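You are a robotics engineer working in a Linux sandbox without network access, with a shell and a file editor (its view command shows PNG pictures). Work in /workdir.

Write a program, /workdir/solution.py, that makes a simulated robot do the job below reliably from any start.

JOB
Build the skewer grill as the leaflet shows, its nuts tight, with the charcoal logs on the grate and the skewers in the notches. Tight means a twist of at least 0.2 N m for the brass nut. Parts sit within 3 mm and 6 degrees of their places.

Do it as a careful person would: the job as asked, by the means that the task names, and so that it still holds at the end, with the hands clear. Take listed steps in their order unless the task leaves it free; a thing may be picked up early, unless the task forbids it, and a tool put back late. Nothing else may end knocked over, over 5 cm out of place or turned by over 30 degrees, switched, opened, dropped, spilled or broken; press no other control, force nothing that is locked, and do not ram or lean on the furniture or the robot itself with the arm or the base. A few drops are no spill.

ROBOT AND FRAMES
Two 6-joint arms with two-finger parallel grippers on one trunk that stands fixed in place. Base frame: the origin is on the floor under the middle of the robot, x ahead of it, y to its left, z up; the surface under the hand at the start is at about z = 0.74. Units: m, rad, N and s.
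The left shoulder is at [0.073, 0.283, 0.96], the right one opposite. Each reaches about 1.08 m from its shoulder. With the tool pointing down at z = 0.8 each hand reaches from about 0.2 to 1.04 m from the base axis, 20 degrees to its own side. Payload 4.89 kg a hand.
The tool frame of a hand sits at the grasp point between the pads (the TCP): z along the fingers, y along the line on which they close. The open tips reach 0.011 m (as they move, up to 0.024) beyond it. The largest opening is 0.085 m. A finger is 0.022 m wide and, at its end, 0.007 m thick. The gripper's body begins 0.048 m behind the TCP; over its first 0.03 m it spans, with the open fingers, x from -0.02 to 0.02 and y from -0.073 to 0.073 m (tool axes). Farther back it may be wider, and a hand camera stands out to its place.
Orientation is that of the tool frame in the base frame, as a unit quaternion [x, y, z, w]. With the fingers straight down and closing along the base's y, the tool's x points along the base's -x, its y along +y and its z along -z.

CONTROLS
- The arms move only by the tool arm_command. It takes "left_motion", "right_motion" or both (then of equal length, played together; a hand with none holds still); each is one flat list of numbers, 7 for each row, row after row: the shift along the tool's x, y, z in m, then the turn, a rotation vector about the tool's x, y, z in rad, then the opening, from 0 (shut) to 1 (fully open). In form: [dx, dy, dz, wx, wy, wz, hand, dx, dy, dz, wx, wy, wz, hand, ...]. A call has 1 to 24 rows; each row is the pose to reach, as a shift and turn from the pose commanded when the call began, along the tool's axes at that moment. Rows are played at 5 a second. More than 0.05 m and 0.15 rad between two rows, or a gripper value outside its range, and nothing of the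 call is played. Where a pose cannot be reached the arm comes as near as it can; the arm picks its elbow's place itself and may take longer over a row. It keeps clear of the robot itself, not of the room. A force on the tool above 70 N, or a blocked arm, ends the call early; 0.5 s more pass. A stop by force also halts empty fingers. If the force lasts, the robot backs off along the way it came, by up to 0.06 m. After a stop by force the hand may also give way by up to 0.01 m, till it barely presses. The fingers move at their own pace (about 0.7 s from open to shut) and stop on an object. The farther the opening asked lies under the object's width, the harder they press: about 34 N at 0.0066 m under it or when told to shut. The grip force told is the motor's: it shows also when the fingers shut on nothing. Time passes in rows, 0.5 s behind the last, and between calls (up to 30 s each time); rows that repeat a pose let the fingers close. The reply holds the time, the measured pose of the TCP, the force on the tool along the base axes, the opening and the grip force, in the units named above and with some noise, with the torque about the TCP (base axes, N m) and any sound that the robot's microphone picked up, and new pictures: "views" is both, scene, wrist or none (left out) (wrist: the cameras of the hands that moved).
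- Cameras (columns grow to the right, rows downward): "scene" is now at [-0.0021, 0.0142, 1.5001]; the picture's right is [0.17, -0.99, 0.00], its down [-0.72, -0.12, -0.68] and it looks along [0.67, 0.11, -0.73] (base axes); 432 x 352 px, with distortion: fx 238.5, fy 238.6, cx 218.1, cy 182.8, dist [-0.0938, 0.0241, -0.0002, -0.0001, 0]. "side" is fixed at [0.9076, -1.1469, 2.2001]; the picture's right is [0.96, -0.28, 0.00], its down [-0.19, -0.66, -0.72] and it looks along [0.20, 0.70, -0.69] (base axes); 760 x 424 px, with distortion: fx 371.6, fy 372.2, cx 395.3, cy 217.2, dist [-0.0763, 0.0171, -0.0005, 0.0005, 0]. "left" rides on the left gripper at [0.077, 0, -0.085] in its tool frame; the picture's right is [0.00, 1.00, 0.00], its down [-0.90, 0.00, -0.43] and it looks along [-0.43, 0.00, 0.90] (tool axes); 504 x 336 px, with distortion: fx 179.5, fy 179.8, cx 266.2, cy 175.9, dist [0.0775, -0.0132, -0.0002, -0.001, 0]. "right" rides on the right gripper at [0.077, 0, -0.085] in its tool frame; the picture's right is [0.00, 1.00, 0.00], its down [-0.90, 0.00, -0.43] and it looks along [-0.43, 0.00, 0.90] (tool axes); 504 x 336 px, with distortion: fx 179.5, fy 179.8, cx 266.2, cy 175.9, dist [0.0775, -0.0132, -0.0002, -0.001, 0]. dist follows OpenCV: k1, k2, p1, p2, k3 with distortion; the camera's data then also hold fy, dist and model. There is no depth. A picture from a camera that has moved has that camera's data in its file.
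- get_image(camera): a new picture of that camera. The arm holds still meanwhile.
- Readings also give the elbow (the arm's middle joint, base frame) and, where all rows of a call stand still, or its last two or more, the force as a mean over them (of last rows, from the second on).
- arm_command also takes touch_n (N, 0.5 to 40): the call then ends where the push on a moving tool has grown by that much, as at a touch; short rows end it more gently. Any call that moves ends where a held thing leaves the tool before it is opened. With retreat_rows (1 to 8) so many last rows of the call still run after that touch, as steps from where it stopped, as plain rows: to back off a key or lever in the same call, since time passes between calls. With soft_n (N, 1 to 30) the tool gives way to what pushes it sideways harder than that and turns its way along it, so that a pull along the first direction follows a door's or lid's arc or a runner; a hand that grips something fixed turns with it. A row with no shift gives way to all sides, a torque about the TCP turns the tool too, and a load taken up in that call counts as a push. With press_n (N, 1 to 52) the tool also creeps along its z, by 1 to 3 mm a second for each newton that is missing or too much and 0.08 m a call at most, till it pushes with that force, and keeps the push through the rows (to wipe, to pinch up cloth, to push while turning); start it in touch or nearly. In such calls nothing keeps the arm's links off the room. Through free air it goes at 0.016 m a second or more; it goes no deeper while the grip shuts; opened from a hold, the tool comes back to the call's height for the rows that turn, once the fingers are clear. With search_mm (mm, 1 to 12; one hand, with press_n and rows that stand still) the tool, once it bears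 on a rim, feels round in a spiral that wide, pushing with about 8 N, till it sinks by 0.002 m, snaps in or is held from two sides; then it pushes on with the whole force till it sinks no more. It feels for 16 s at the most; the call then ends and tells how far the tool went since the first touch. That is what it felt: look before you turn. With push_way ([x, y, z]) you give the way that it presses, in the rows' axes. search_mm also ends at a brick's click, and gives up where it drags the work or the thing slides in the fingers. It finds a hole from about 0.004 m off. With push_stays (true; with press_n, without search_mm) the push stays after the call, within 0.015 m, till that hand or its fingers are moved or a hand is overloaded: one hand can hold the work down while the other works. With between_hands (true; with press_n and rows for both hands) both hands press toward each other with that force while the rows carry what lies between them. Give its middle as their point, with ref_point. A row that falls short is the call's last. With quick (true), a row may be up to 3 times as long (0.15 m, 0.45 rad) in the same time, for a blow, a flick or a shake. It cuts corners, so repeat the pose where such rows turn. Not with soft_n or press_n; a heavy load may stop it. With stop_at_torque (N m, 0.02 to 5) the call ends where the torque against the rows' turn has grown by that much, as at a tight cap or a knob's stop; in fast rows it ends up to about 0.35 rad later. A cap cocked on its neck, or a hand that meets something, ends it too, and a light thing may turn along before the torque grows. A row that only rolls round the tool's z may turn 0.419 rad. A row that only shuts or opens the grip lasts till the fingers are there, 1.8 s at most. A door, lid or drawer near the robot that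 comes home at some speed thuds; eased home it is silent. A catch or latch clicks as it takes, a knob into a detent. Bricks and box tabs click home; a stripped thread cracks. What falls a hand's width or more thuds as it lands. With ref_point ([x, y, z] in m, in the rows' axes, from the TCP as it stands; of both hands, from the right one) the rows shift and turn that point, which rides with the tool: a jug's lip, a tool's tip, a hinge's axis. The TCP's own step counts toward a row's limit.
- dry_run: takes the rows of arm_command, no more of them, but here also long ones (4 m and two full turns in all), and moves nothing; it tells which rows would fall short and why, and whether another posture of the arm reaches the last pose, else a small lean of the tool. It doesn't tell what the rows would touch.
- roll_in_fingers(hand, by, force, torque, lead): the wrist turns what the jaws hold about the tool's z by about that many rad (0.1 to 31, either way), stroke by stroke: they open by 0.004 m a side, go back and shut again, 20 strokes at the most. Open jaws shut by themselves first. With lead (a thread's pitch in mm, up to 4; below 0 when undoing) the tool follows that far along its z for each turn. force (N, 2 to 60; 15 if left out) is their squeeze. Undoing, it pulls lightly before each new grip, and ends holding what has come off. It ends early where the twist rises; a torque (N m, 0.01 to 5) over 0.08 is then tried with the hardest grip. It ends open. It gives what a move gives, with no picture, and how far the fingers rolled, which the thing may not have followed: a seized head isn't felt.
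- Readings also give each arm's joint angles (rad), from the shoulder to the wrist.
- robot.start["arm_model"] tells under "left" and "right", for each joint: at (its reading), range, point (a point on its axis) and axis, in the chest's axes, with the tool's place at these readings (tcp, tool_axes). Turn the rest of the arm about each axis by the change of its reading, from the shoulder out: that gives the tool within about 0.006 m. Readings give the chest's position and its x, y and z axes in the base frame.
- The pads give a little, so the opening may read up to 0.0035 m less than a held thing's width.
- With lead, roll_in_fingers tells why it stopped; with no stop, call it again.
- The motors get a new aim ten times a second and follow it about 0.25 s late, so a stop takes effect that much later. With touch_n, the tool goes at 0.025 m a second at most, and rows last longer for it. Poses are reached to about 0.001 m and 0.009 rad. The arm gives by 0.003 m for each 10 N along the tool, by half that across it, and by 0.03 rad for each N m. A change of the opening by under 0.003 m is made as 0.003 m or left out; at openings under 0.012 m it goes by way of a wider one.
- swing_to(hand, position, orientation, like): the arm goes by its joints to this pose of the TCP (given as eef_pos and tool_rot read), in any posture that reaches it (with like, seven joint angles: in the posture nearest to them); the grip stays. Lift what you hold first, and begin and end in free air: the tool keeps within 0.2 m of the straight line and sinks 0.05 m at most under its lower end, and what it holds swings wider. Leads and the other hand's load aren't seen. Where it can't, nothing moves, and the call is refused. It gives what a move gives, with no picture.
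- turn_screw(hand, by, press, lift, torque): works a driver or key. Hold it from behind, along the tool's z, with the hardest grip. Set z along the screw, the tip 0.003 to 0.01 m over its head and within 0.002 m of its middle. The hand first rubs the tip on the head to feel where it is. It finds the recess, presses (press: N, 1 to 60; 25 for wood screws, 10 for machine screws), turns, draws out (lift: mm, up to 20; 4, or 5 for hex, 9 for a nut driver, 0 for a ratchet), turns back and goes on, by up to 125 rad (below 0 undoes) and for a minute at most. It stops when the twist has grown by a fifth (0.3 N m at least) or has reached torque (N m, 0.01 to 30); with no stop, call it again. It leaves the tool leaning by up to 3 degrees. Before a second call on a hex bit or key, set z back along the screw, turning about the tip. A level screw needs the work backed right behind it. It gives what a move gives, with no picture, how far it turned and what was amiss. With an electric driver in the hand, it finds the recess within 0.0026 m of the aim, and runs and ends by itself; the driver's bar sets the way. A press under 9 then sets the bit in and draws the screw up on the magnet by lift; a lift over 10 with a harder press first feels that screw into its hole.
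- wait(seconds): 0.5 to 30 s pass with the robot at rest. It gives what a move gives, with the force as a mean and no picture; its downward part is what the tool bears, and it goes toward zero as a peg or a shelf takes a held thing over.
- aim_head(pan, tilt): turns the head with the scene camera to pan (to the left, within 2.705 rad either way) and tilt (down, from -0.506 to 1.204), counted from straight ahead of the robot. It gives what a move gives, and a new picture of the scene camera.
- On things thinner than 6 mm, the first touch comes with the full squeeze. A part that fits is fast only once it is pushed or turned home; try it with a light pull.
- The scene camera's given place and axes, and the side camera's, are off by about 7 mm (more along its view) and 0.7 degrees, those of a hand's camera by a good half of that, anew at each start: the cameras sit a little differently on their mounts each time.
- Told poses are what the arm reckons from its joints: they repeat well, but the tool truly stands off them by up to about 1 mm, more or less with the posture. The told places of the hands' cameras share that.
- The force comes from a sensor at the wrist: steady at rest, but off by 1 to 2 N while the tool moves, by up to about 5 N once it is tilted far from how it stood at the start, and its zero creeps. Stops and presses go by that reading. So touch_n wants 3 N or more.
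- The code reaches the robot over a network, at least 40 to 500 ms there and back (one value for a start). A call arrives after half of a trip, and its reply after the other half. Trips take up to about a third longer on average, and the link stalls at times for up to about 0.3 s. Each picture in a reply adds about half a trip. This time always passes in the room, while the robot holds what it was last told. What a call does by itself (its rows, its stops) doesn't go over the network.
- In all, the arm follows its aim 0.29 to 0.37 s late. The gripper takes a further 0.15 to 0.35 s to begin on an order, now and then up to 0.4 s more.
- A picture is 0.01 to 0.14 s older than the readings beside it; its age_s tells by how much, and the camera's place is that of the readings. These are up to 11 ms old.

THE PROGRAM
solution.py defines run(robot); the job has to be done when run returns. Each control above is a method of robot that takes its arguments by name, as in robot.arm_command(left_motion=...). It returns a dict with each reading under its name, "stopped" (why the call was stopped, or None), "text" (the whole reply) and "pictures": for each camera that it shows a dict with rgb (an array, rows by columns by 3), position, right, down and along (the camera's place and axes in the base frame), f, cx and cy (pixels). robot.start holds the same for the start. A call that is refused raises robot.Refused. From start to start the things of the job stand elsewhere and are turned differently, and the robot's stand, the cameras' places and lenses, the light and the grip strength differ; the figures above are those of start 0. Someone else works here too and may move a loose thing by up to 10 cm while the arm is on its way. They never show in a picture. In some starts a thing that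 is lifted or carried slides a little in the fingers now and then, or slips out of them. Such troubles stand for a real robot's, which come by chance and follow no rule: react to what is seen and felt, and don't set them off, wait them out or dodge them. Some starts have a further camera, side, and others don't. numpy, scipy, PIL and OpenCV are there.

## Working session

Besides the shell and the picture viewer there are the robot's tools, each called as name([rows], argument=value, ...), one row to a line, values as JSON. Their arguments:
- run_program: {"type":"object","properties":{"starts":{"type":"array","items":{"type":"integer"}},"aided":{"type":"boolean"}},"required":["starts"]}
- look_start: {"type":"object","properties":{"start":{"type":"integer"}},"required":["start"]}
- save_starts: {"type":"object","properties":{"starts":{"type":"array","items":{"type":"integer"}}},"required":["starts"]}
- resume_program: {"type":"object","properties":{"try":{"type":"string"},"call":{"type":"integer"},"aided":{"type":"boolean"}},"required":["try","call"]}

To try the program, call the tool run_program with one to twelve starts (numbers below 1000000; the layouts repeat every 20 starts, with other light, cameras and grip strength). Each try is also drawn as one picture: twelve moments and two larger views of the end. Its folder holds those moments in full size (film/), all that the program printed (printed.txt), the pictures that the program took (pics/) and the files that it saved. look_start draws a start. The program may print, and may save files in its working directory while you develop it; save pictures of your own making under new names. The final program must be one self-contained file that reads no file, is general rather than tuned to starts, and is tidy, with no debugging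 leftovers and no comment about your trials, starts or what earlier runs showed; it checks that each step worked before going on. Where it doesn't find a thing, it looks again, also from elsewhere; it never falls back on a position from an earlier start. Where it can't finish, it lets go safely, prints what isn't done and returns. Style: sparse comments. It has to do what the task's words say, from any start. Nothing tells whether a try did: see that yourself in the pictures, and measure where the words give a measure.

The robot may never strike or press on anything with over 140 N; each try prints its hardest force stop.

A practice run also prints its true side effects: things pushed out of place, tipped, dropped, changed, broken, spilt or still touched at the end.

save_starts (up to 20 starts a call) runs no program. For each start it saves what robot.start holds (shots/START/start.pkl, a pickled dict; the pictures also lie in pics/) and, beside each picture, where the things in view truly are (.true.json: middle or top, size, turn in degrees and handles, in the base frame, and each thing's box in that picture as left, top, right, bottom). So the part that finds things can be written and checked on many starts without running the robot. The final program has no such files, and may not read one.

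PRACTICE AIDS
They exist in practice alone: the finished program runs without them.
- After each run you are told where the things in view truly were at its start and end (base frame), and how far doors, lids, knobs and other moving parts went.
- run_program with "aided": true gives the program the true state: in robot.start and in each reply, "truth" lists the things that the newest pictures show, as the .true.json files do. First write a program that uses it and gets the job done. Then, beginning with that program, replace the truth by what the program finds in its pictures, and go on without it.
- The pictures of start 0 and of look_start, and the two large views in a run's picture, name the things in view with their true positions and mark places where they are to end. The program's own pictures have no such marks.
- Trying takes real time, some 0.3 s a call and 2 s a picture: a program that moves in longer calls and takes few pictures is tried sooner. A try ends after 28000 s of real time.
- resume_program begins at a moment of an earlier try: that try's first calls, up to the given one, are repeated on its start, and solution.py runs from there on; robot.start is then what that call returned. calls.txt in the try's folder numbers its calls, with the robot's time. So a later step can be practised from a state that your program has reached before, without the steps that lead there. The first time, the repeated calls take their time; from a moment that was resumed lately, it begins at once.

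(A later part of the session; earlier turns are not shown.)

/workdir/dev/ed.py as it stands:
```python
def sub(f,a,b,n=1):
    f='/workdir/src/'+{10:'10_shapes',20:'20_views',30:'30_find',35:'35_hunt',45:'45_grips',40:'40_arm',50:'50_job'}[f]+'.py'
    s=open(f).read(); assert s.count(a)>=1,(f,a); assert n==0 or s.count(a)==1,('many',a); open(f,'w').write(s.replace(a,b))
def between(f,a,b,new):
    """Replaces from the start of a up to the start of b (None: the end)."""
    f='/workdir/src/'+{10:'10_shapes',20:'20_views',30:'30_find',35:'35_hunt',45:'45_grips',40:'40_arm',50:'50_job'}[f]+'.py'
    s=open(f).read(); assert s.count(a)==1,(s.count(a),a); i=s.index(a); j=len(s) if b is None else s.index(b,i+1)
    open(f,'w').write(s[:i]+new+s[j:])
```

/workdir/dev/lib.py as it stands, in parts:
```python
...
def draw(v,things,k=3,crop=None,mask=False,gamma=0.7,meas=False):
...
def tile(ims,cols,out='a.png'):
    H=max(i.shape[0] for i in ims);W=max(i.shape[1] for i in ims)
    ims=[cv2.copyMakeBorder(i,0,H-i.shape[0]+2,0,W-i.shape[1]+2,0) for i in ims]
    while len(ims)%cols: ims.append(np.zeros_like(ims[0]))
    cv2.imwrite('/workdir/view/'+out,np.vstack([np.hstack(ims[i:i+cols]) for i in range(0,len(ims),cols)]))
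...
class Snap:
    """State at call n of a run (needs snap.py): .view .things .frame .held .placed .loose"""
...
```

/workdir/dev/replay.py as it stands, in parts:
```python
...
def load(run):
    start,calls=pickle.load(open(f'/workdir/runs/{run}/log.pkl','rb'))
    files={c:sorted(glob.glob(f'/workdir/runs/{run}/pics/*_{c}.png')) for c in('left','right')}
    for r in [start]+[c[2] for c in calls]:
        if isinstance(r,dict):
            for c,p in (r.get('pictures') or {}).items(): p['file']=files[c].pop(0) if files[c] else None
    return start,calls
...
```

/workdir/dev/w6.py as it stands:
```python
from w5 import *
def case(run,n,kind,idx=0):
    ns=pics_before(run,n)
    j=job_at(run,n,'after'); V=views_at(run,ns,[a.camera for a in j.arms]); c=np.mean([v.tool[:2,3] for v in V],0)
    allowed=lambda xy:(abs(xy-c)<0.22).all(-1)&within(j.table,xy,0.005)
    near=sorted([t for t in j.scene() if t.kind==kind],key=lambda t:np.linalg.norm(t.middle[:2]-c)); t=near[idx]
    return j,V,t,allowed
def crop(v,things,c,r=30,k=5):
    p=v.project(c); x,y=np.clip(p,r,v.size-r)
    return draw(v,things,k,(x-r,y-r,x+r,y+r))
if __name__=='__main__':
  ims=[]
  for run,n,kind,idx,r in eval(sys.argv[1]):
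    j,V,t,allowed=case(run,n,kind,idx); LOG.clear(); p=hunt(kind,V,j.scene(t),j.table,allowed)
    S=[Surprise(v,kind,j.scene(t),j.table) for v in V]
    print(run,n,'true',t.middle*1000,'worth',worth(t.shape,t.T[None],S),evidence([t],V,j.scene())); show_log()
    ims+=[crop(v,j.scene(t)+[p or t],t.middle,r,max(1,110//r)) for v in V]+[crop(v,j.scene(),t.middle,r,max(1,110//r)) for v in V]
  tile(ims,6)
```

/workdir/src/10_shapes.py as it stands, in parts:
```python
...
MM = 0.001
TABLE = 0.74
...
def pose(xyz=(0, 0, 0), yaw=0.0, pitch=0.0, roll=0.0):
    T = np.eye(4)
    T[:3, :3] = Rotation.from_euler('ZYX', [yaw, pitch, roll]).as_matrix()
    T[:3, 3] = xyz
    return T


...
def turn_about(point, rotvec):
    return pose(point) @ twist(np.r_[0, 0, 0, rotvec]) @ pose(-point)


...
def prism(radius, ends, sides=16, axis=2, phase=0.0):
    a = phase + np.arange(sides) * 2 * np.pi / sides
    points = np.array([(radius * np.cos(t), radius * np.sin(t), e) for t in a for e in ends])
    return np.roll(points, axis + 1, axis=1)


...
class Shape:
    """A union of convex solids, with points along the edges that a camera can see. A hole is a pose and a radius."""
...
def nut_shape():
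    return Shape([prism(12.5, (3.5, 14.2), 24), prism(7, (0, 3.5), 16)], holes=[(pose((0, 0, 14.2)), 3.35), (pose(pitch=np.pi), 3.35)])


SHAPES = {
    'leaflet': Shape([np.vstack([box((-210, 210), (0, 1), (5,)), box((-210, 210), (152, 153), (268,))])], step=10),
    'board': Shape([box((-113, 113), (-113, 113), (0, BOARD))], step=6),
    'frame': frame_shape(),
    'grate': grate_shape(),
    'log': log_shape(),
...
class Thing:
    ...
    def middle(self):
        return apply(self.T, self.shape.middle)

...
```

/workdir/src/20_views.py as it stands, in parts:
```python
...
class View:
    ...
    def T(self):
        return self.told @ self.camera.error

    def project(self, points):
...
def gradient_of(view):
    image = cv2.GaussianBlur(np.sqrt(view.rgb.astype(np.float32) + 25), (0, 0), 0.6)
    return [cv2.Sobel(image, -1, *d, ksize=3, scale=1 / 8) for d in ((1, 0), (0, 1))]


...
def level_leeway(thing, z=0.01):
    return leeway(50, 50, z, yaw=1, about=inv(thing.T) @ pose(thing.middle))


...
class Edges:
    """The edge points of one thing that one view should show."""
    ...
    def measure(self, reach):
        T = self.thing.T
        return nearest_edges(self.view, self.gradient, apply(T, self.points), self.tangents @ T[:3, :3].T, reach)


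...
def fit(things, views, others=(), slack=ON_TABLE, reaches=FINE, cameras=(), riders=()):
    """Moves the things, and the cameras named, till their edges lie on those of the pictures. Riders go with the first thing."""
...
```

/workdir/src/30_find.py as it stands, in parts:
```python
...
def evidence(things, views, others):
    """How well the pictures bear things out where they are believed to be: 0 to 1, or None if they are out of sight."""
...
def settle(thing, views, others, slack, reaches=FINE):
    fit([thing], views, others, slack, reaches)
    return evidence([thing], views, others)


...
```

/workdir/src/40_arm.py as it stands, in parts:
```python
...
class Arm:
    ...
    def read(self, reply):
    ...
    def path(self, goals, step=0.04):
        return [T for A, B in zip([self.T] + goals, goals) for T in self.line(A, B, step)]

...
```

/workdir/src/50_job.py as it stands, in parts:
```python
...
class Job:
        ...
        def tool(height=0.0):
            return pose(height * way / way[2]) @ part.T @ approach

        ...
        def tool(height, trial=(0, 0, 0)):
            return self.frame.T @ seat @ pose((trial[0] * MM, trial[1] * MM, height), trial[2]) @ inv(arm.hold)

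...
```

```bash
cd /workdir/dev && cat > slips.py <<'E'
import glob,pickle,sys,numpy as np,os,re
import replay as RP
for d in sorted(glob.glob('/workdir/runs/0*')):
    run=os.path.basename(d)
    if int(run[:3])<int(sys.argv[1]) or not os.path.exists(d+'/notes.txt'): continue
    calls=pickle.load(open(d+'/log.pkl','rb'))[1]; L=open(d+'/notes.txt').read().split('\n')
    shut=None; lifts=0
    for l in L:
        w=l.split()
        if len(w)<2: continue
        if w[1] in('choose','shift'): kind=w[2]
        if w[1]=='shut': shut=int(w[0]); lifts+=1
        m=re.match(r'\d+ +held \[(.*?)\]',l)
        slid=m and (abs(np.array(m[1].split(),float))>[1.5,1.5,1.5,40,40,40]).any()
        if 'TEXT' in l and 'left the tool' in l or slid:
            n=int(w[0]); r=calls[n-1][2]; side='left' if 'left_motion' in calls[n-1][1] else 'right'
            p0=np.array(calls[shut-1][2][side+'_eef_pos']); p=np.array(r[side+'_eef_pos'])
            print(run,n,kind,'call+%d'%(n-shut),'t=%.1f..%.1f'%(calls[n-2][2]['t']-calls[shut-1][2]['t'],r['t']-calls[shut-1][2]['t']),'dxy %.0f dz %.0f'%(np.linalg.norm((p-p0)[:2])*1000,(p-p0)[2]*1000),m[1] if slid else 'OUT')
    print('   ',run,lifts,'lifts')
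E
python3 slips.py 8; grep -n "^3[0-2] \|^2[6-9] " ../runs/011_start14/notes.txt | cut -c1-200;  grep -n "^3[0-4] \|^2[6-9] " ../runs/011_start16/notes.txt | cut -c1-200; grep "^2[6-9][0-9] " ../runs/011_start2/notes.txt | tail -62 | grep -v frame | cut -c1-160
```

```text
    008_start0 10 lifts
    008_start2 8 lifts
008_start3 30 grate call+2 t=1.8..6.9 dxy 204 dz 121 -1.9 -1.6 0.4 0.0 1.3 2.2
008_start3 101 long call+1 t=0.0..1.7 dxy 0 dz 31 1.8 -0.8 -0.0 0.0 0.1 14.7
008_start3 115 long call+2 t=1.7..3.8 dxy 77 dz 135 OUT
    008_start3 7 lifts
008_start5 36 grate call+2 t=1.7..6.7 dxy 219 dz 120 1.5 -1.6 0.2 0.0 -0.8 2.4
008_start5 141 short call+1 t=0.0..1.8 dxy 0 dz 30 2.2 0.2 -0.0 -0.0 0.2 -3.0
008_start5 142 short call+2 t=1.8..7.0 dxy 598 dz 120 -3.0 -0.1 -0.1 -0.0 -0.0 2.7
008_start5 154 short call+1 t=0.0..1.7 dxy 0 dz 30 2.2 -0.7 -0.1 0.0 -0.0 13.3
008_start5 155 short call+2 t=1.7..6.1 dxy 257 dz 120 -2.6 0.5 -0.1 -0.0 0.4 -4.8
    008_start5 10 lifts
009_start0 113 long call+8 t=12.7..16.5 dxy 360 dz 34 5.2 -0.0 -1.5 0.1 97.8 0.7
009_start0 122 long call+1 t=0.0..2.7 dxy 0 dz 30 4.9 0.3 -3.1 -0.3 -95.6 -1.2
009_start0 145 long call+8 t=12.6..16.6 dxy 347 dz 29 5.6 -0.0 2.3 0.1 78.3 0.6
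009_start0 153 long call+1 t=0.0..2.1 dxy 0 dz 29 OUT
009_start0 243 long call+6 t=10.8..14.6 dxy 425 dz 31 1.1 0.0 -4.1 0.0 -35.3 -0.7
    009_start0 11 lifts
009_start1 146 long call+5 t=10.9..15.0 dxy 322 dz 29 7.1 -0.0 2.7 0.1 90.3 1.5
009_start1 155 long call+1 t=0.0..2.8 dxy 0 dz 30 2.4 0.0 -3.2 0.2 -82.7 -2.1
009_start1 177 long call+23 t=35.5..39.5 dxy 126 dz 1 5.6 -0.0 2.2 0.0 -99.0 -4.2
009_start1 186 long call+1 t=0.0..2.8 dxy 0 dz 30 -3.1 0.1 -3.7 0.0 108.6 1.3
009_start1 193 long call+8 t=12.5..16.8 dxy 1 dz 0 -4.7 -0.0 2.4 -0.0 68.4 0.6
009_start1 201 long call+1 t=0.0..2.9 dxy 0 dz 30 -2.0 -0.2 -4.7 0.1 -129.0 2.2
009_start1 202 long call+2 t=2.9..5.6 dxy 12 dz 93 7.2 0.1 0.9 -0.2 68.4 0.7
009_start1 223 long call+8 t=15.5..19.6 dxy 325 dz 29 4.5 0.1 1.2 0.1 97.4 2.5
009_start1 231 long call+1 t=0.0..2.9 dxy 0 dz 29 -5.1 -0.1 -0.8 0.2 -94.7 0.7
009_start1 232 long call+2 t=2.9..5.4 dxy 1 dz 92 -1.9 -0.0 -0.2 -0.0 -0.1 3.2
009_start1 238 long call+8 t=12.5..16.6 dxy 1 dz 0 -8.4 -0.0 -2.5 0.1 -46.5 -1.2
009_start1 246 long call+1 t=0.0..2.8 dxy 0 dz 30 -1.0 -0.2 0.9 0.6 45.5 4.1
009_start1 251 long call+6 t=10.1..14.3 dxy 1 dz -0 4.8 -0.1 2.0 0.2 66.8 2.5
009_start1 269 long call+11 t=19.2..23.3 dxy 320 dz 29 6.4 0.0 2.2 -0.1 84.6 -0.7
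009_start1 278 long call+1 t=0.0..2.8 dxy 0 dz 30 3.8 0.3 -3.3 -0.3 -97.8 -0.3
009_start1 285 long call+8 t=12.4..16.8 dxy 2 dz 0 5.3 -0.0 1.7 0.0 -79.7 -0.8
009_start1 294 long call+1 t=0.0..2.9 dxy 1 dz 30 -3.0 0.2 -1.0 -0.3 105.3 0.3
009_start1 301 long call+8 t=12.8..16.9 dxy 2 dz 0 -6.0 0.0 2.1 -0.0 86.2 -0.1
009_start1 309 long call+1 t=0.0..2.9 dxy 0 dz 30 2.7 0.1 0.1 -0.0 -0.6 -1.7
009_start1 310 long call+2 t=2.9..5.4 dxy 2 dz 89 3.1 -0.0 -3.9 0.6 -69.7 1.7
009_start1 380 short call+7 t=14.2..18.4 dxy 246 dz 29 -5.4 -0.3 -3.1 0.5 10.2 -4.7
    009_start1 52 lifts
009_start14 69 log call+2 t=2.5..6.7 dxy 383 dz 121 2.0 -0.2 -4.9 -0.1 5.6 -4.3
009_start14 105 long call+8 t=11.6..15.6 dxy 316 dz 29 5.2 0.0 1.5 0.1 130.6 1.5
009_start14 114 long call+1 t=0.0..2.6 dxy 1 dz 30 0.1 0.2 -2.2 -0.2 -123.6 -0.7
009_start14 135 long call+9 t=15.2..19.1 dxy 557 dz 29 -5.3 -0.1 1.9 -0.0 -100.3 1.3
009_start14 143 long call+1 t=0.0..2.6 dxy 0 dz 30 2.1 0.3 0.0 -0.0 0.2 -4.8
009_start14 144 long call+2 t=2.6..4.9 dxy 9 dz 91 5.1 -0.1 -0.0 -0.0 0.7 6.7
009_start14 147 long call+5 t=7.4..9.5 dxy 4 dz 38 -1.2 0.4 -1.7 -0.6 84.7 3.0
009_start14 153 long call+11 t=14.8..18.7 dxy 0 dz -0 7.7 -0.4 -2.2 -0.0 31.6 -6.2
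009_start14 166 long call+6 t=10.3..14.3 dxy 400 dz 30 3.2 0.1 0.4 -0.0 103.7 1.3
009_start14 175 long call+1 t=0.0..2.7 dxy 0 dz 30 6.4 0.4 -0.1 -0.4 -122.4 -1.6
009_start14 181 long call+7 t=10.0..13.9 dxy 126 dz 0 3.9 0.0 1.1 -0.0 -61.2 2.6
009_start14 197 long call+8 t=12.4..16.4 dxy 429 dz 29 3.7 0.0 1.2 0.1 104.3 1.7
009_start14 206 long call+1 t=0.0..2.5 dxy 0 dz 31 4.6 0.4 -2.5 -0.3 -95.2 -2.7
009_start14 222 short call+2 t=2.5..4.0 dxy 0 dz 132 OUT
    009_start14 15 lifts
009_start3 94 log call+3 t=6.8..8.8 dxy 367 dz 53 2.6 0.2 3.9 -0.0 123.3 -4.6
009_start3 109 log call+3 t=4.4..6.4 dxy 2 dz 3 0.9 0.1 -1.2 -0.1 82.1 -3.0
009_start3 111 log call+5 t=7.5..8.7 dxy 2 dz 2 -0.1 -0.1 2.8 -0.1 306.4 -1.3
009_start3 112 log call+6 t=8.7..10.6 dxy 10 dz 5 -1.3 0.1 1.6 -0.0 14.1 2.6
009_start3 115 log call+9 t=12.6..13.7 dxy 9 dz -6 -1.7 -0.0 2.7 -0.0 22.0 -0.6
009_start3 119 log call+13 t=17.0..18.2 dxy 6 dz -6 -2.3 -0.1 -0.1 0.0 0.5 0.7
009_start3 124 log call+18 t=22.4..23.6 dxy 6 dz -6 -0.2 -0.0 -3.6 0.0 17.4 -0.5
009_start3 140 long call+6 t=8.9..12.9 dxy 135 dz 29 8.8 -0.0 -0.2 -0.1 41.6 -2.4
009_start3 149 long call+1 t=0.0..2.5 dxy 1 dz 30 -7.8 0.4 -0.5 -0.4 -30.7 -2.4
009_start3 153 long call+5 t=8.0..11.8 dxy 126 dz 1 -5.6 -0.1 2.0 0.0 -56.2 0.5
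009_start3 165 long call+5 t=9.0..12.8 dxy 301 dz 29 3.7 0.1 4.1 -0.1 131.5 -0.4
009_start3 174 long call+1 t=0.0..2.5 dxy 0 dz 30 -1.1 0.3 -5.4 -0.3 -121.9 0.9
009_start3 179 long call+6 t=9.0..12.9 dxy 173 dz 0 2.7 -0.0 0.7 0.0 -40.9 0.1
009_start3 189 long call+2 t=2.5..4.5 dxy 63 dz 136 OUT
009_start3 203 long call+6 t=11.6..15.5 dxy 349 dz 29 9.1 -0.0 2.4 0.0 -118.9 1.4
009_start3 211 long call+1 t=0.0..2.6 dxy 1 dz 30 -1.3 0.2 6.6 -0.0 -56.4 -3.3
009_start3 212 long call+2 t=2.6..4.8 dxy 2 dz 84 -8.3 0.2 -6.0 -0.8 164.2 7.9
009_start3 244 long call+2 t=2.5..5.3 dxy 121 dz 135 OUT
009_start3 272 long call+5 t=9.2..13.1 dxy 328 dz 29 4.6 0.1 2.5 -0.1 119.5 0.5
009_start3 281 long call+1 t=0.0..2.5 dxy 0 dz 30 -1.6 0.2 -3.7 -0.3 -114.7 0.5
009_start3 316 short call+2 t=2.5..5.7 dxy 192 dz 121 0.5 0.2 -7.1 -0.2 -8.0 0.8
009_start3 455 skewer call+1 t=0.0..2.5 dxy 0 dz 30 -2.6 0.5 -4.8 -0.0 184.2 -5.5
009_start3 460 skewer call+6 t=10.0..11.7 dxy 332 dz 102 -1.3 -0.3 4.3 0.0 24.4 2.2
009_start3 463 skewer call+9 t=14.1..15.8 dxy 333 dz 99 -1.9 -0.3 5.5 0.1 79.2 1.7
009_start3 475 skewer call+1 t=0.0..2.6 dxy 0 dz 30 -3.4 0.1 -10.1 0.0 178.4 -3.6
009_start3 477 skewer call+3 t=6.9..8.2 dxy 324 dz 122 -0.3 0.4 7.4 -0.0 30.7 0.1
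009_start3 487 skewer call+1 t=0.0..2.5 dxy 0 dz 30 -3.9 -0.0 -7.7 -0.0 212.4 -0.4
009_start3 502 skewer call+1 t=0.0..2.5 dxy 0 dz 30 1.3 -0.0 -11.8 0.0 -97.7 2.7
009_start3 558 skewer call+1 t=0.0..2.5 dxy 0 dz 30 0.9 0.1 -11.7 -0.0 -57.6 -2.5
009_start3 573 skewer call+1 t=0.0..2.6 dxy 0 dz 30 -3.6 -0.2 -11.1 -0.0 90.6 1.9
009_start3 585 skewer call+1 t=0.0..2.6 dxy 0 dz 30 1.5 -0.2 -3.1 0.5 -159.0 -7.4
    009_start3 36 lifts
010_start0 74 log call+1 t=0.0..2.1 dxy 0 dz 29 OUT
010_start0 181 short call+3 t=8.5..9.6 dxy 691 dz 120 -0.0 0.1 -6.2 -0.0 0.2 -1.5
    010_start0 21 lifts
010_start11 187 rail call+1 t=0.0..2.6 dxy 0 dz 29 3.5 0.0 -2.2 0.0 -104.5 -2.3
010_start11 188 rail call+2 t=2.6..5.6 dxy 184 dz 153 OUT
    010_start11 12 lifts
010_start14 30 grate call+2 t=2.6..4.2 dxy 0 dz 132 OUT
010_start14 39 grate call+1 t=0.0..2.6 dxy 1 dz 30 -9.8 0.3 -5.7 -0.1 196.2 3.6
010_start14 41 grate call+3 t=8.4..9.3 dxy 187 dz 120 -17.2 -0.1 -9.5 -0.7 438.8 -3.7
010_start14 43 grate call+5 t=11.8..15.2 dxy 48 dz 136 OUT
    010_start14 2 lifts
010_start17 179 short call+2 t=2.7..8.0 dxy 586 dz 120 -0.0 0.2 -6.1 0.0 -0.0 -2.6
010_start17 212 rail call+2 t=2.7..6.4 dxy 246 dz 121 -0.0 0.0 5.8 0.0 0.1 -1.0
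    010_start17 23 lifts
    010_start4 16 lifts
010_start6 162 short call+2 t=2.7..7.1 dxy 393 dz 134 OUT
    010_start6 21 lifts
010_start7 72 log call+3 t=7.1..9.2 dxy 417 dz 54 -22.2 0.2 -0.1 -0.5 468.2 -4.8
010_start7 91 log call+3 t=4.5..6.6 dxy 14 dz 11 8.3 0.1 8.3 0.2 -164.0 2.4
010_start7 104 log call+1 t=0.0..2.6 dxy 0 dz 30 0.0 -0.1 -2.8 -0.0 -0.3 -0.0
010_start7 106 log call+3 t=4.7..6.8 dxy 3 dz 10 1.8 0.2 5.9 0.0 43.7 1.3
010_start7 112 log call+9 t=12.1..13.2 dxy 4 dz 3 0.0 -0.0 -2.0 0.0 -1.0 -0.6
    010_start7 23 lifts
010_start9 299 skewer call+1 t=0.0..2.6 dxy 0 dz 30 -3.1 0.2 -0.0 0.0 112.0 -2.5
    010_start9 20 lifts
011_start11 250 log call+12 t=61.2..63.1 dxy 196 dz 72 OUT
011_start11 261 log call+23 t=115.1..117.1 dxy 722 dz -275 OUT
011_start11 282 log call+1 t=0.0..3.8 dxy 1 dz 62 0.0 -1.7 -2.8 -2.9 0.3 0.5
    011_start11 17 lifts
011_start14 32 grate call+1 t=0.0..2.5 dxy 1 dz 30 -1.6 -0.0 -3.6 0.5 109.4 -1.8
011_start14 155 log call+1 t=0.0..2.6 dxy 0 dz 30 -0.0 0.2 -11.4 0.0 -0.1 -1.2
    011_start14 22 lifts
011_start16 34 grate call+2 t=3.3..9.0 dxy 271 dz 121 -1.0 -0.1 -4.3 0.2 88.8 -0.8
011_start16 214 short call+2 t=3.2..8.7 dxy 514 dz 119 0.0 0.0 -6.5 0.0 -0.3 -0.4
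011_start16 290 nut call+2 t=3.2..5.5 dxy 12 dz 136 OUT
    011_start16 28 lifts
011_start2 248 nut call+2 t=2.7..4.4 dxy 0 dz 131 OUT
011_start2 257 nut call+1 t=0.0..1.8 dxy 0 dz 19 OUT
011_start2 315 nut call+1 t=0.0..2.9 dxy 1 dz 29 0.0 -0.0 -3.2 -0.1 -0.0 -0.0
    011_start2 26 lifts
    011_start5 13 lifts
011_start8 75 log call+1 t=0.0..2.0 dxy 1 dz 23 OUT
011_start8 254 nut call+2 t=2.8..7.6 dxy 483 dz 107 OUT
    011_start8 16 lifts
17:26     point 0.373 0.637 11 13
18:26     point 0.321 0.709 10 11
19:26     point 0.36 0.477 12 10
20:26     point 0.389 0.659 10 13
21:26 choose grate [803.1 -123.6] (0, 0) 6.88 right lean 0 gcost 2.8 open 65 roll 0.05
22:27   part [-0.2 0.2 -0.0 0.0 0.0 0.0] 0.868
23:28   part [0.3 0.4 -0.0 -0.0 0.0 1.7] 0.863
24:30   part [0.2 -0.2 0.0 0.0 0.0 0.1] 0.776
25:31   shut 58.3 [-0.2 -0.2 0.5] [0.7 0.3 0.4 -4.0 -1.1 4.7]
26:31   gripped [-0.3 0.3 0.1 -0.1 0.1 5.5]
27:32   held [-1.6 -0.0 -3.6 0.5 109.4 -1.8] 0.756 F [-0.5 0.1 -4.2] open 58.1
28:32 TROUBLE the grate does not sit in the fingers as it should [769.0 -125.1 794.2]
17:26     point 0.301 0.661 9 12
18:26     point 0.371 0.647 9 13
19:26     point 0.338 0.69 12 10
20:26     point 0.388 0.69 10 11
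21:26 choose grate [730.3 -120.0] (0, 0) 3.94 left lean 0 gcost 2.8 open 78 roll 0
22:28   part [-0.2 0.2 -0.0 -0.0 0.0 0.2] 0.879
23:29   part [0.2 0.1 0.0 -0.0 -0.0 0.6] 0.838
24:31   part [-0.1 -0.0 0.0 0.0 -0.0 -4.2] 0.826
25:32   shut 58.1 [0.0 -0.8 0.1] [0.0 -0.0 0.2 -2.0 -2.0 4.3]
26:32   gripped [-0.1 0.4 0.1 -0.0 -0.5 2.4]
27:33   held [-0.1 0.0 0.0 0.0 -0.3 -0.3] 0.749 F [0.6 -0.1 -5.6] open 58.1
28:34   held [-1.0 -0.1 -4.3 0.2 88.8 -0.8] 0.806 F [-0.5 -0.7 -4.5] open 58.1
29:34 TROUBLE the grate does not sit in the fingers as it should [810.4 125.3 885.6]
261     hunt nut [546.3 323.3 747.1] up [-0.0 -0.0 100.0] yaw -120 1.76 1 0.593
261     hunt nut [546.3 323.4 747.1] up [-0.0 -0.0 100.0] yaw -130 1.76 1 0.589
261     hunt nut [546.3 323.4 747.1] up [-0.0 -0.0 100.0] yaw -129 1.76 1 0.589
261     stays nut [0.0 -0.0 -0.0 -0.0 0.0 -9.1] 1
261 choose nut [546.3 323.3] (135.2, 58.0) 0.0284 left lean 0 gcost 0 open 55 roll 0
262   part [0.8 -0.7 -0.0 0.0 -0.0 -14.5] 0.833
263   part [0.4 -0.9 -0.0 0.0 -0.0 -34.2] 0.625
265   part [0.3 -1.1 -0.0 -0.0 -0.0 19.1] 0.667
266   shut 24.4 [0.7 -0.9 0.0] [-0.8 0.0 0.1 -1.9 6.0 20.9]
266   gripped [-0.0 -0.2 -0.0 0.0 0.0 -0.0]
267   held [-0.0 -0.0 -0.0 -0.0 -0.0 -0.0] 0.643 F [0.7 -0.3 -1.4] open 24.4
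268   held [-0.0 0.0 0.0 0.0 0.0 -0.0] 0.571 F [1.1 -0.2 -0.3] open 24.4
269   held [0.0 -0.0 -0.0 0.0 -0.0 0.0] 0.607 F [1.4 -0.1 -0.3] open 24.4
271   off [0.0 0.3 15.3 8.1 -2.6 -0.0] (0, 0, 0)
272   in row 3 (left hand): TOUCH [0.2 0.6 12.2 6.6 -1.2 0.0] [1.4 -0.7 0.7]
273   held [-0.0 -0.0 0.0 0.0 0.0 -0.0] 0.5 F [0.8 -0.6 -0.3] open 24.4
274   off [0.5 0.0 15.6 -0.4 -5.5 -0.0] (0, 0, 0)
275   in row 4 (left hand): TOUCH [0.2 0.2 11.9 -0.4 -5.5 -0.0] [0.7 0.0 0.6]
276   held [-0.0 -0.0 0.0 0.0 0.0 -0.0] 0.536 F [1.2 -0.4 -1.1] open 24.4
280   off [0.9 -0.2 14.7 -0.4 3.0 -0.0] (1.2, 0, 0)
281   in row 3 (left hand): TOUCH [1.6 0.4 12.2 -0.4 3.0 -0.0] [0.6 -0.8 1.1]
282   held [-0.0 -0.0 0.0 -0.0 0.0 -0.0] 0.607 F [1.1 -0.4 -0.7] open 24.4
284   off [-1.5 -0.2 14.6 -0.4 3.0 -0.0] (-1.2, 0, 0)
285   in row 3 (left hand): TOUCH [-1.7 -0.1 12.0 -0.4 3.0 -0.0] [0.9 -0.8 1.4]
286   held [-0.0 0.0 0.0 0.0 0.0 -0.0] 0.679 F [0.8 -0.1 -1.3] open 24.4
287   off [-0.3 1.5 15.2 -4.6 -4.0 -0.0] (0, 1.2, 0)
288   in row 4 (left hand): TOUCH [-0.1 1.1 12.0 -3.2 -2.6 -0.0] [0.4 -0.7 1.5]
289   held [-0.0 -0.0 0.0 -0.0 -0.0 -0.0] 0.571 F [0.8 -0.5 -0.4] open 24.4
291   off [0.2 -1.0 14.7 -3.3 -2.6 0.0] (0, -1.2, 0)
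292   in row 4 (left hand): TOUCH [0.6 -1.5 10.8 -4.7 -4.0 0.0] [-1.1 -0.4 0.0]
293   held [-0.0 -0.0 0.0 -0.0 -0.0 -0.0] 0.536 F [1.3 -0.4 -0.5] open 24.4
295   off [0.4 0.2 15.1 -6.1 -2.6 0.0] (0, 0, 0.008)
296   in row 4 (left hand): TOUCH [-0.1 0.7 11.6 -3.3 -2.6 0.0] [0.7 0.4 0.5]
297   held [0.0 0.0 0.0 -0.0 -0.0 0.0] 0.5 F [1.3 -0.2 -0.5] open 24.4
298   off [0.2 -0.1 15.2 3.8 1.6 -0.0] (0, 0, -0.008)
299   in row 4 (left hand): TOUCH [0.3 -0.1 11.2 2.4 0.2 -0.0] [0.5 -0.2 0.6]
299 TROUBLE the nut does not go into its place [652.6 75.0 872.4]
```

```bash
cd /workdir/dev && export OMP_NUM_THREADS=1 OPENBLAS_NUM_THREADS=1 && cat > /tmp/t.py <<'E'
import sys; sys.path.insert(0,'/workdir/dev')
from w6 import *
for run,a,b in (('011_start2',396,402),('011_start16',372,379)):
    C=RP.load(run)[1]
    for n in range(a,b): r=C[n-1][2]; print(run,n,r['right_opening'],r['right_force'],r['right_eef_pos'],r['left_opening'],r['text'][-60:].replace('\n','/') if 'heard' in r['text'] else '')
ims=[]
for n in (259,260,261,262,263,267,246,253,254,256):
    s=Snap('011_start2',n)
    if not s.view: continue
    t=min([t for t in s.things if t.kind=='nut'] + [Thing('nut',pose((0.5463,0.3233,TABLE)))],key=lambda t:np.linalg.norm(t.middle[:2]-(0.546,0.323)))
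    if s.held: t=s.held
    p=s.view.project(t.middle); r=28; x,y=np.clip(p,r,s.view.size-r)
    ims.append(draw(s.view,[],4,(x-r,y-r,x+r,y+r))); ims.append(draw(s.view,[t],4,(x-r,y-r,x+r,y+r))); print(n)
tile(ims,6)
E
python3 /tmp/t.py
```

```text
011_start2 396 0.0032 [0.0, -0.2, -0.2] [0.6052, -0.4266, 0.807] 0.0853 
011_start2 397 0.0032 [-0.5, -0.3, 0.4] [0.6333, -0.0373, 0.9043] 0.0853 
011_start2 398 0.01 [-0.8, 0.5, 0.6] [0.6319, -0.0368, 0.891] 0.0853 
011_start2 399 0.0 [-0.6, 0.6, 0.7] [0.6319, -0.0368, 0.891] 0.0853 
011_start2 400 0.0853 [0.3, 0.0, 0.2] [0.633, -0.0464, 0.9701] 0.0853 
011_start2 401 0.0853 [-1.1, 0.3, 0.9] [0.6411, -0.033, 0.9696] 0.0853 
011_start16 372 0.003 [0.0, -0.1, 0.0] [0.7296, -0.3501, 0.8073] 0.0851 
011_start16 373 0.003 [-0.2, -0.4, 0.3] [0.7287, -0.3311, 0.9048] 0.0851 
011_start16 374 0.0099 [0.5, -0.3, 0.4] [0.7299, -0.2147, 0.9044] 0.0851 [-0.0001, 1.0, -0.0001], [-0.0001, 0.0001, 1.0]]/heard: thud
011_start16 375 0.0 [0.7, -1.1, 0.8] [0.7299, -0.2147, 0.9044] 0.0851 
011_start16 376 0.0851 [0.2, -0.2, 0.3] [0.7294, -0.2247, 0.97] 0.0851 
011_start16 377 0.0851 [-0.1, -0.9, 0.8] [0.7396, -0.2137, 0.9698] 0.0851 
011_start16 378 0.0851 [0.2, -0.3, 0.7] [0.7272, -0.2052, 0.97] 0.0851 
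259
260
261
262
263
267
246
253
256
```

View /workdir/view/a.png

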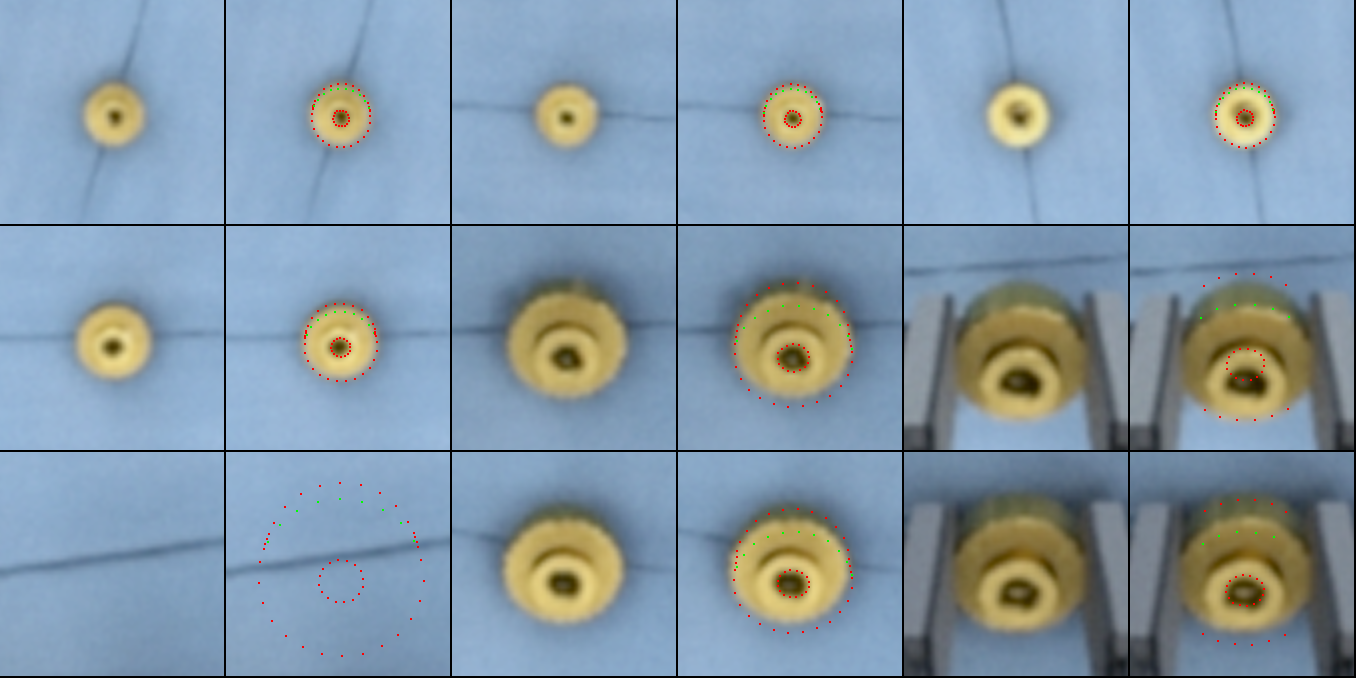

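```bash
cd /workdir/dev && export OMP_NUM_THREADS=1 OPENBLAS_NUM_THREADS=1 && cat > /tmp/t.py <<'E'
import sys; sys.path.insert(0,'/workdir/dev')
from w6 import *
def nut(R,hc,rc,H,rh=3.35): return Shape([prism(R,(hc,H),24),prism(rc,(0,hc),16)],holes=[(pose((0,0,H)),rh),(pose(pitch=np.pi),rh)],step=1.5)
V=[Snap('011_start2',n).view for n in (262,263,265)]
def score(p,show=False):
    SHAPES['nut']=nut(*p); t=Thing('nut',pose((0.5463,0.3233,TABLE+p[3]*MM),roll=np.pi))
    fit([t],V,(),level_leeway(t)); out=[]
    for v in V[1:]:
        e=Edges(t,v,gradient_of(v),[t]); pts,g,off,w=e.measure(1.5); out.append((w*np.exp(-off**2/1.0)).sum()/len(w))
    return (np.mean(out),t) if show else np.mean(out)
best=[12.5,5.5,6.3,14.2,3.35]
for it in range(2):
  for k,vals in ((1,np.arange(3.5,7.6,0.5)),(2,np.arange(5.5,7.6,0.25)),(3,np.arange(13,15.6,0.4)),(0,np.arange(11.8,13,0.2)),(4,np.arange(2.6,3.8,0.2))):
    s=[score(best[:k]+[v]+best[k+1:]) for v in vals]; best[k]=float(vals[np.argmax(s)]); print(k,best,np.round(s,2))
s,t=score(best,True)
ims=[]
for v in V:
    p=v.project(t.middle); r=28; x,y=np.clip(p,r,v.size-r); ims.append(draw(v,[t],7,(x-r,y-r,x+r,y+r)))
for n in (243,244,246):
    s=Snap('011_start2',n)
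    if not s.view: continue
    v=s.view; t=min([t for t in s.things if t.kind=='nut'],key=lambda t:np.linalg.norm(t.middle[:2]-v.tool[:2,3])); fit([t],[v]); print(evidence([t],[v],[t]))
    p=v.project(t.middle); r=28; x,y=np.clip(p,r,v.size-r); ims.append(draw(v,[t],7,(x-r,y-r,x+r,y+r)))
tile(ims,3)
E
python3 /tmp/t.py
```

```text
1 [12.5, 4.0, 6.3, 14.2, 3.35] [0.86 0.87 0.87 0.84 0.81 0.77 0.73 0.68 0.63]
2 [12.5, 4.0, 6.5, 14.2, 3.35] [0.83 0.85 0.83 0.87 0.89 0.88 0.86 0.84 0.81]
3 [12.5, 4.0, 6.5, 14.600000000000001, 3.35] [0.83 0.85 0.88 0.89 0.89 0.88 0.87]
0 [12.599999999999998, 4.0, 6.5, 14.600000000000001, 3.35] [0.65 0.72 0.81 0.87 0.89 0.87]
4 [12.599999999999998, 4.0, 6.5, 14.600000000000001, 3.2000000000000006] [0.87 0.88 0.89 0.9  0.88 0.88]
1 [12.599999999999998, 4.5, 6.5, 14.600000000000001, 3.2000000000000006] [0.87 0.9  0.9  0.9  0.88 0.85 0.78 0.72 0.68]
2 [12.599999999999998, 4.5, 6.75, 14.600000000000001, 3.2000000000000006] [0.85 0.87 0.84 0.88 0.9  0.91 0.9  0.89 0.83]
3 [12.599999999999998, 4.5, 6.75, 15.000000000000002, 3.2000000000000006] [0.85 0.88 0.9  0.91 0.91 0.91 0.91]
0 [12.599999999999998, 4.5, 6.75, 15.000000000000002, 3.2000000000000006] [0.65 0.72 0.82 0.88 0.91 0.89]
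4 [12.599999999999998, 4.5, 6.75, 15.000000000000002, 3.2000000000000006] [0.87 0.89 0.91 0.91 0.9  0.88]
0.8076923076923077
0.975
```

View /workdir/view/a.png

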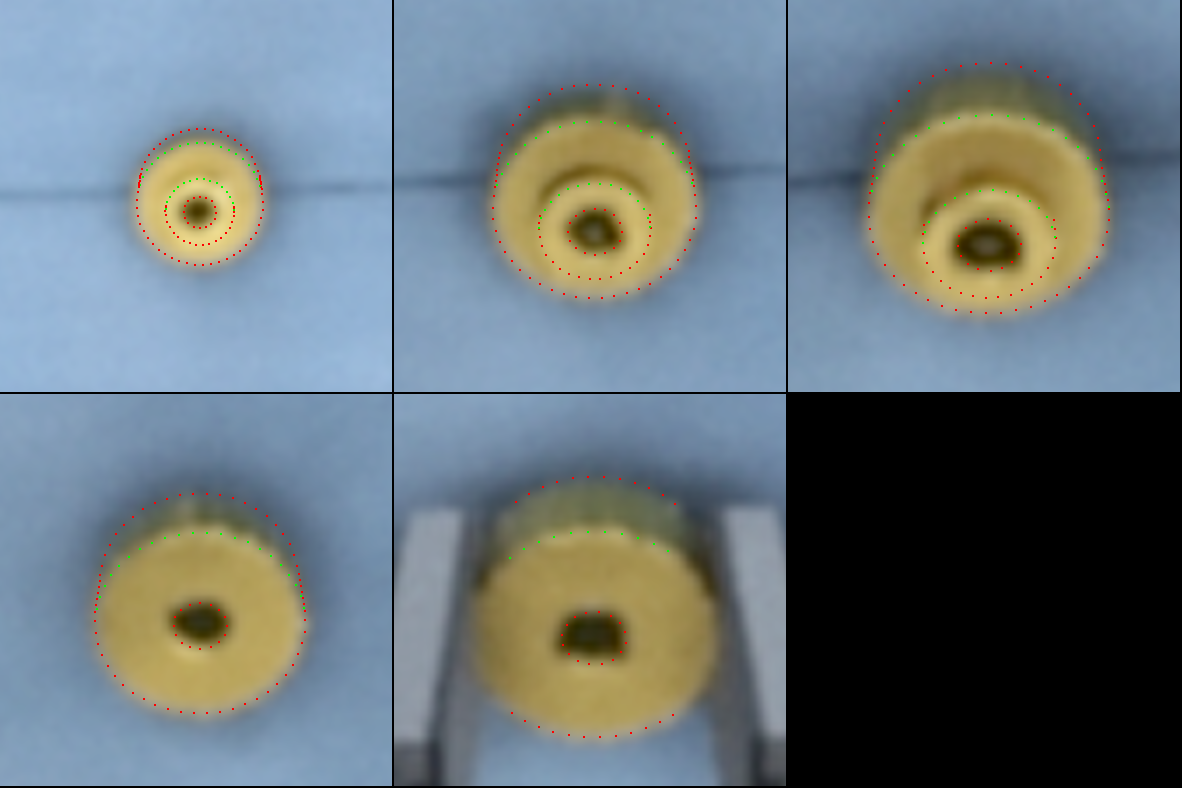

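```bash
cd /workdir/dev && export OMP_NUM_THREADS=1 OPENBLAS_NUM_THREADS=1 && python3 - <<'E'
from ed import *
sub(10,"prism(12.5, (3.5, 14.2), 24), prism(7, (0, 3.5), 16)], holes=[(pose((0, 0, 14.2)), 3.35), (pose(pitch=np.pi), 3.35)])","prism(12.5, (4, 14.2), 24), prism(6.5, (0, 4), 16)], holes=[(pose((0, 0, 14.2)), 3.3), (pose(pitch=np.pi), 3.3)])")
E
cat > /tmp/t.py <<'E'
import sys; sys.path.insert(0,'/workdir/dev')
from w6 import *
for run in ('011_start2','011_start16','011_start14','011_start11','010_start0','010_start6','010_start7','010_start9','010_start4'):
    kind=None; out=[]; k=0
    for l in open(f'/workdir/runs/{run}/notes.txt'):
        w=l.split()
        if len(w)<3: continue
        if w[1] in('choose','shift'): kind=w[2]; k=0
        if w[1]=='part' and kind=='nut':
            k+=1
            if k>2: continue
            s=Snap(run,int(w[0])); v=s.view; t=min([t for t in s.things if t.kind=='nut'],key=lambda t:np.linalg.norm(t.middle[:2]-v.tool[:2,3])); r=[]
            for flip in (0,np.pi):
                q=Thing('nut',t.T@turn_about(t.shape.middle,flip*X)); o=[x for x in s.things if x is not t]; e=settle(q,[v],o,level_leeway(q))
                E_=Edges(q,v,gradient_of(v),o+[q]); pts,g,off,wt=E_.measure(1.5); r+=[e or 0,(wt*np.exp(-off**2)).sum()/max(1e-9,wt.sum())]
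            out.append(('%s:'%w[0] if k==1 else '')+'%.2f/%.2f,%.2f/%.2f'%(r[0],r[2],r[1],r[3])+(' |' if k==2 else ''))
    print(run,*out)
E
python3 /tmp/t.py
```

```text
Traceback (most recent call last):
  File "/tmp/t.py", line 15, in <module>
    E_=Edges(q,v,gradient_of(v),o+[q]); pts,g,off,wt=E_.measure(1.5); r+=[e or 0,(wt*np.exp(-off**2)).sum()/max(1e-9,wt.sum())]
                                                     ~~~~~~~~~~^^^^^
  File "<string>", line 433, in measure
  File "<string>", line 444, in nearest_edges
  File "<string>", line 455, in across
  File "<string>", line 455, in <genexpr>
  File "<string>", line 378, in sample
cv2.error: OpenCV(4.12.0) /io/opencv/modules/imgproc/src/imgwarp.cpp:1703: error: (-215:Assertion failed) !_map1.empty() in function 'remap'
```

```bash
cd /workdir/dev && export OMP_NUM_THREADS=1 OPENBLAS_NUM_THREADS=1 && sed -i 's/E_=Edges(q,v,gradient_of(v),o+\[q\]); pts,g,off,wt=E_.measure(1.5);/E_=Edges(q,v,gradient_of(v),o+[q]); pts,g,off,wt=E_.measure(1.5) if len(E_.points) else [np.zeros(1)]*4;/' /tmp/t.py && python3 /tmp/t.py
```

```text
011_start2 229:0.92/0.70,0.78/0.53 0.81/0.41,0.77/0.42 | 242:0.92/0.70,0.83/0.56 0.85/0.46,0.71/0.42 | 252:0.85/0.72,0.76/0.65 0.77/0.90,0.67/0.82 | 262:0.85/0.78,0.77/0.72 0.67/0.87,0.60/0.76 | 310:0.85/0.73,0.78/0.64 0.69/0.90,0.51/0.77 | 325:0.85/0.67,0.83/0.55 0.00/0.00,0.00/0.00 | 337:0.90/0.62,0.77/0.51 0.00/0.00,0.00/0.00 |
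011_start16 257:0.92/0.72,0.88/0.58 0.90/0.47,0.80/0.43 | 269:0.90/0.64,0.81/0.52 0.90/0.40,0.78/0.45 | 284:0.88/0.66,0.77/0.53 0.94/0.57,0.77/0.47 | 294:0.92/0.68,0.81/0.54 0.88/0.48,0.78/0.43 | 306:0.94/0.63,0.83/0.48 0.94/0.65,0.77/0.42 | 320:0.92/0.67,0.79/0.50 0.88/0.40,0.80/0.41 |
011_start14 304:0.85/0.67,0.82/0.54 0.90/0.62,0.82/0.48 | 317:0.85/0.70,0.84/0.57 0.92/0.70,0.78/0.57 | 331:0.88/0.73,0.83/0.59 0.94/0.57,0.87/0.60 | 346:0.85/0.67,0.83/0.55 0.00/0.00,0.69/0.00 |
011_start11 222:0.94/0.72,0.85/0.56 0.90/0.43,0.81/0.38 | 234:0.88/0.90,0.77/0.83 0.69/0.90,0.62/0.78 |
010_start0 224:0.92/0.67,0.83/0.53 0.85/0.47,0.75/0.42 | 237:0.92/0.65,0.78/0.52 0.90/0.48,0.77/0.43 | 249:0.92/0.69,0.82/0.56 0.88/0.63,0.79/0.54 | 257:0.90/0.65,0.78/0.51 0.81/0.60,0.74/0.49 | 270:0.90/0.70,0.84/0.55 0.92/0.57,0.75/0.44 |
010_start6 212:0.94/0.70,0.83/0.56 0.88/0.44,0.80/0.38 | 231:0.90/0.72,0.85/0.59 0.00/0.00,0.95/0.00 | 246:0.90/0.68,0.80/0.56 0.92/0.49,0.76/0.39 | 275:0.92/0.67,0.84/0.56 0.92/0.46,0.79/0.41 |
010_start7 278:0.90/0.77,0.86/0.58 0.92/0.58,0.77/0.49 | 290:0.85/0.67,0.82/0.53 0.94/0.58,0.79/0.44 | 302:0.88/0.67,0.84/0.57 0.90/0.45,0.79/0.36 | 317:0.88/0.70,0.85/0.55 0.83/0.39,0.81/0.40 |
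010_start9 219:0.94/0.72,0.90/0.57 0.90/0.58,0.80/0.45 | 233:0.85/0.70,0.84/0.57 0.92/0.59,0.82/0.45 | 250:0.90/0.70,0.75/0.52 0.00/0.00,0.00/0.00 | 263:0.88/0.67,0.84/0.56 1.00/0.32,0.97/0.32 |
010_start4 203:0.92/0.73,0.89/0.57 0.90/0.53,0.80/0.46 | 216:0.92/0.69,0.83/0.55 0.88/0.48,0.80/0.48 | 228:0.92/0.72,0.83/0.55 0.94/0.59,0.82/0.48 | 240:0.83/0.72,0.82/0.61 0.00/0.00,0.00/0.00 |
```

```bash
cd /workdir && grep -A70 "^3[45][0-9] choose skewer" runs/011_start2/notes.txt | grep -v "frame\|hunt" | cut -c1-170 | head -70; ls runs/011_start2/film
```

```text
351 choose skewer [636.1 -548.3] (-69, 0) 1.46 right lean 0 gcost 0.48 open 34 roll 0
353   part [0.3 -0.2 0.0 0.0 -0.0 -0.5] 0.877
354   part [-0.0 1.0 0.0 0.0 -0.0 -13.4] 0.768
356   part [-0.7 -0.2 0.0 0.0 -0.0 5.1] 0.762
357   shut 3.6 [0.4 -0.1 0.9] [-0.1 -0.1 -0.4 6.7 2.6 -1.1]
357   gripped [0.4 0.1 -0.0 0.0 -0.0 0.6]
358   held [-0.0 -0.2 -0.0 -0.0 0.0 1.6] 0.698 F [0.3 0.8 -0.3] open 3.6
359   held [0.0 0.1 -0.0 0.0 -0.1 0.1] 0.674 F [-0.2 0.0 0.5] open 3.6
360   held [-0.0 0.2 0.0 0.0 0.0 -1.2] 0.698 F [-0.2 0.7 -0.1] open 3.6
363   off [-0.0 -0.2 12.1 -0.0 -0.6 -3.3] (0, 0, 0)
364   in None [0.2 0.3 -0.4 0.0 -0.7 -1.3] [-1.6 -0.3 3.6]
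366 choose skewer [657.0 -502.1] (-23, 0) 1.17 right lean 0 gcost 0.48 open 34 roll 0
367   part [-0.5 0.2 -0.0 -0.0 0.0 -14.8] 0.961
368   part [-0.2 0.1 -0.0 -0.0 -0.0 -3.0] 0.707
370   part [-0.3 0.3 0.0 -0.0 -0.0 -2.3] 0.762
371   shut 3.2 [0.2 0.9 0.5] [-0.7 -0.1 0.2 1.9 -0.4 -1.9]
371   gripped [-0.2 -0.2 -0.0 0.0 -0.0 5.1]
372   held [0.0 -0.1 -0.0 -0.0 -0.1 0.4] 0.593 F [-0.6 -0.2 -0.4] open 3.2
373   held [0.1 0.2 -0.0 0.0 -0.2 -2.0] 0.627 F [-1.1 -0.7 0.9] open 3.2
374   held [0.0 0.1 -0.0 0.0 -0.1 -0.9] 0.657 F [-1.5 0.4 0.7] open 3.2
375   off [0.2 -0.3 12.9 0.0 -2.0 -0.8] (0, 0, 0)
376   in None [-0.7 -0.1 -0.4 0.0 -0.0 -0.8] [-0.1 -0.7 5.7]
378 choose skewer [698.2 -409.8] (69, 0) 1.18 right lean 0 gcost 0.48 open 34 roll 0
379   part [0.9 1.0 0.0 0.0 -0.0 2.4] 0.829
380   part [1.4 0.0 -0.0 0.0 0.0 5.5] 0.862
382   part [0.7 0.1 0.0 0.0 -0.0 -2.9] 0.809
383   shut 3.6 [-0.4 -0.5 0.2] [1.4 -0.6 0.1 3.9 -0.8 -5.8]
383   gripped [-1.9 0.1 -0.0 0.0 0.0 -1.0]
384   held [-0.0 0.0 -0.0 0.0 0.0 -0.0] None F [-0.7 0.2 0.9] open 3.6
385   held [-0.0 -0.0 -0.0 -0.0 0.0 0.0] None F [-0.5 0.3 0.8] open 3.6
386   held [-0.0 -0.0 -0.0 -0.0 0.0 0.1] None F [-0.3 0.2 1.1] open 3.6
387   off [0.3 -0.3 13.5 0.0 0.8 -1.5] (0, 0, 0)
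388   in row 5 (right hand): TOUCH [-0.4 0.5 -0.1 -0.0 -5.2 6.5] [0.1 0.5 2.2]
390 choose skewer [677.2 -456.2] (23, 0) 1.19 right lean 0 gcost 0.48 open 34 roll 0
391   part [1.1 1.0 -0.0 0.0 0.0 10.8] 0.88
392   part [1.2 -0.3 0.0 0.0 0.0 -6.0] 0.819
394   part [-0.9 -0.6 0.0 0.0 0.0 -9.0] 0.786
395   shut 3.2 [-0.4 0.8 1.1] [-1.0 -0.8 -0.0 -2.4 -1.6 -10.5]
395   gripped [-0.4 0.0 -0.0 -0.0 0.0 0.2]
396   held [0.0 -0.0 0.0 -0.0 -0.0 0.0] None F [0.0 -0.2 -0.2] open 3.2
397 DROP skewer [711.9 -37.9 885.8] 15 16
399 TROUBLE dropped on purpose [631.9 -36.8 891.0]
402     point 0.319 0.684 3 3
402     stays skewer [0.0 -0.0 -0.0 -0.0 0.0 -0.0] 0.804
402   sits skewer (-69, 0) [0.5 -0.8 0.1 0.0 0.7 -4.6] 0.814
402   sits skewer (-23, 0) [0.0 -0.5 0.1 -0.0 0.4 -0.7] 0.814
402   sits skewer (69, 0) [-1.3 0.1 0.3 -0.0 -0.1 5.8] 0.843
402 choose skewer [708.7 -37.6] (23, 0) 1.25 right lean 0 gcost 0.48 open 34 roll 0
403   part [-0.4 -0.7 -0.0 0.0 0.0 -7.1] 0.87
404   part [0.2 0.2 -0.0 0.0 0.0 -1.4] 0.872
406   part [1.5 0.3 -0.0 -0.0 -0.0 2.2] 0.882
407   shut 3.2 [-0.3 0.5 1.0] [1.6 0.1 0.2 -8.0 -2.0 1.4]
407   gripped [0.3 0.0 0.0 0.0 -0.0 -0.2]
408   held [-0.0 0.0 -0.0 0.0 0.0 -0.0] None F [-0.2 -0.3 -0.9] open 3.2
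409   held [0.0 -0.0 0.0 -0.0 -0.0 0.0] None F [-0.1 0.3 0.6] open 3.2
410   held [-0.0 0.0 -0.0 0.0 0.0 -0.0] None F [-0.1 0.5 1.0] open 3.2
413   off [-0.3 0.1 12.9 -0.0 0.0 1.3] (0, 0, 0)
414   in row 5 (right hand): TOUCH [0.0 0.0 2.8 0.0 -2.0 1.3] [0.4 0.4 0.9]
00_0s.png
01_31s.png
02_104s.png
03_136s.png
04_190s.png
05_290s.png
06_361s.png
07_502s.png
08_621s.png
09_773s.png
10_1066s.png
11_1136s.png
```

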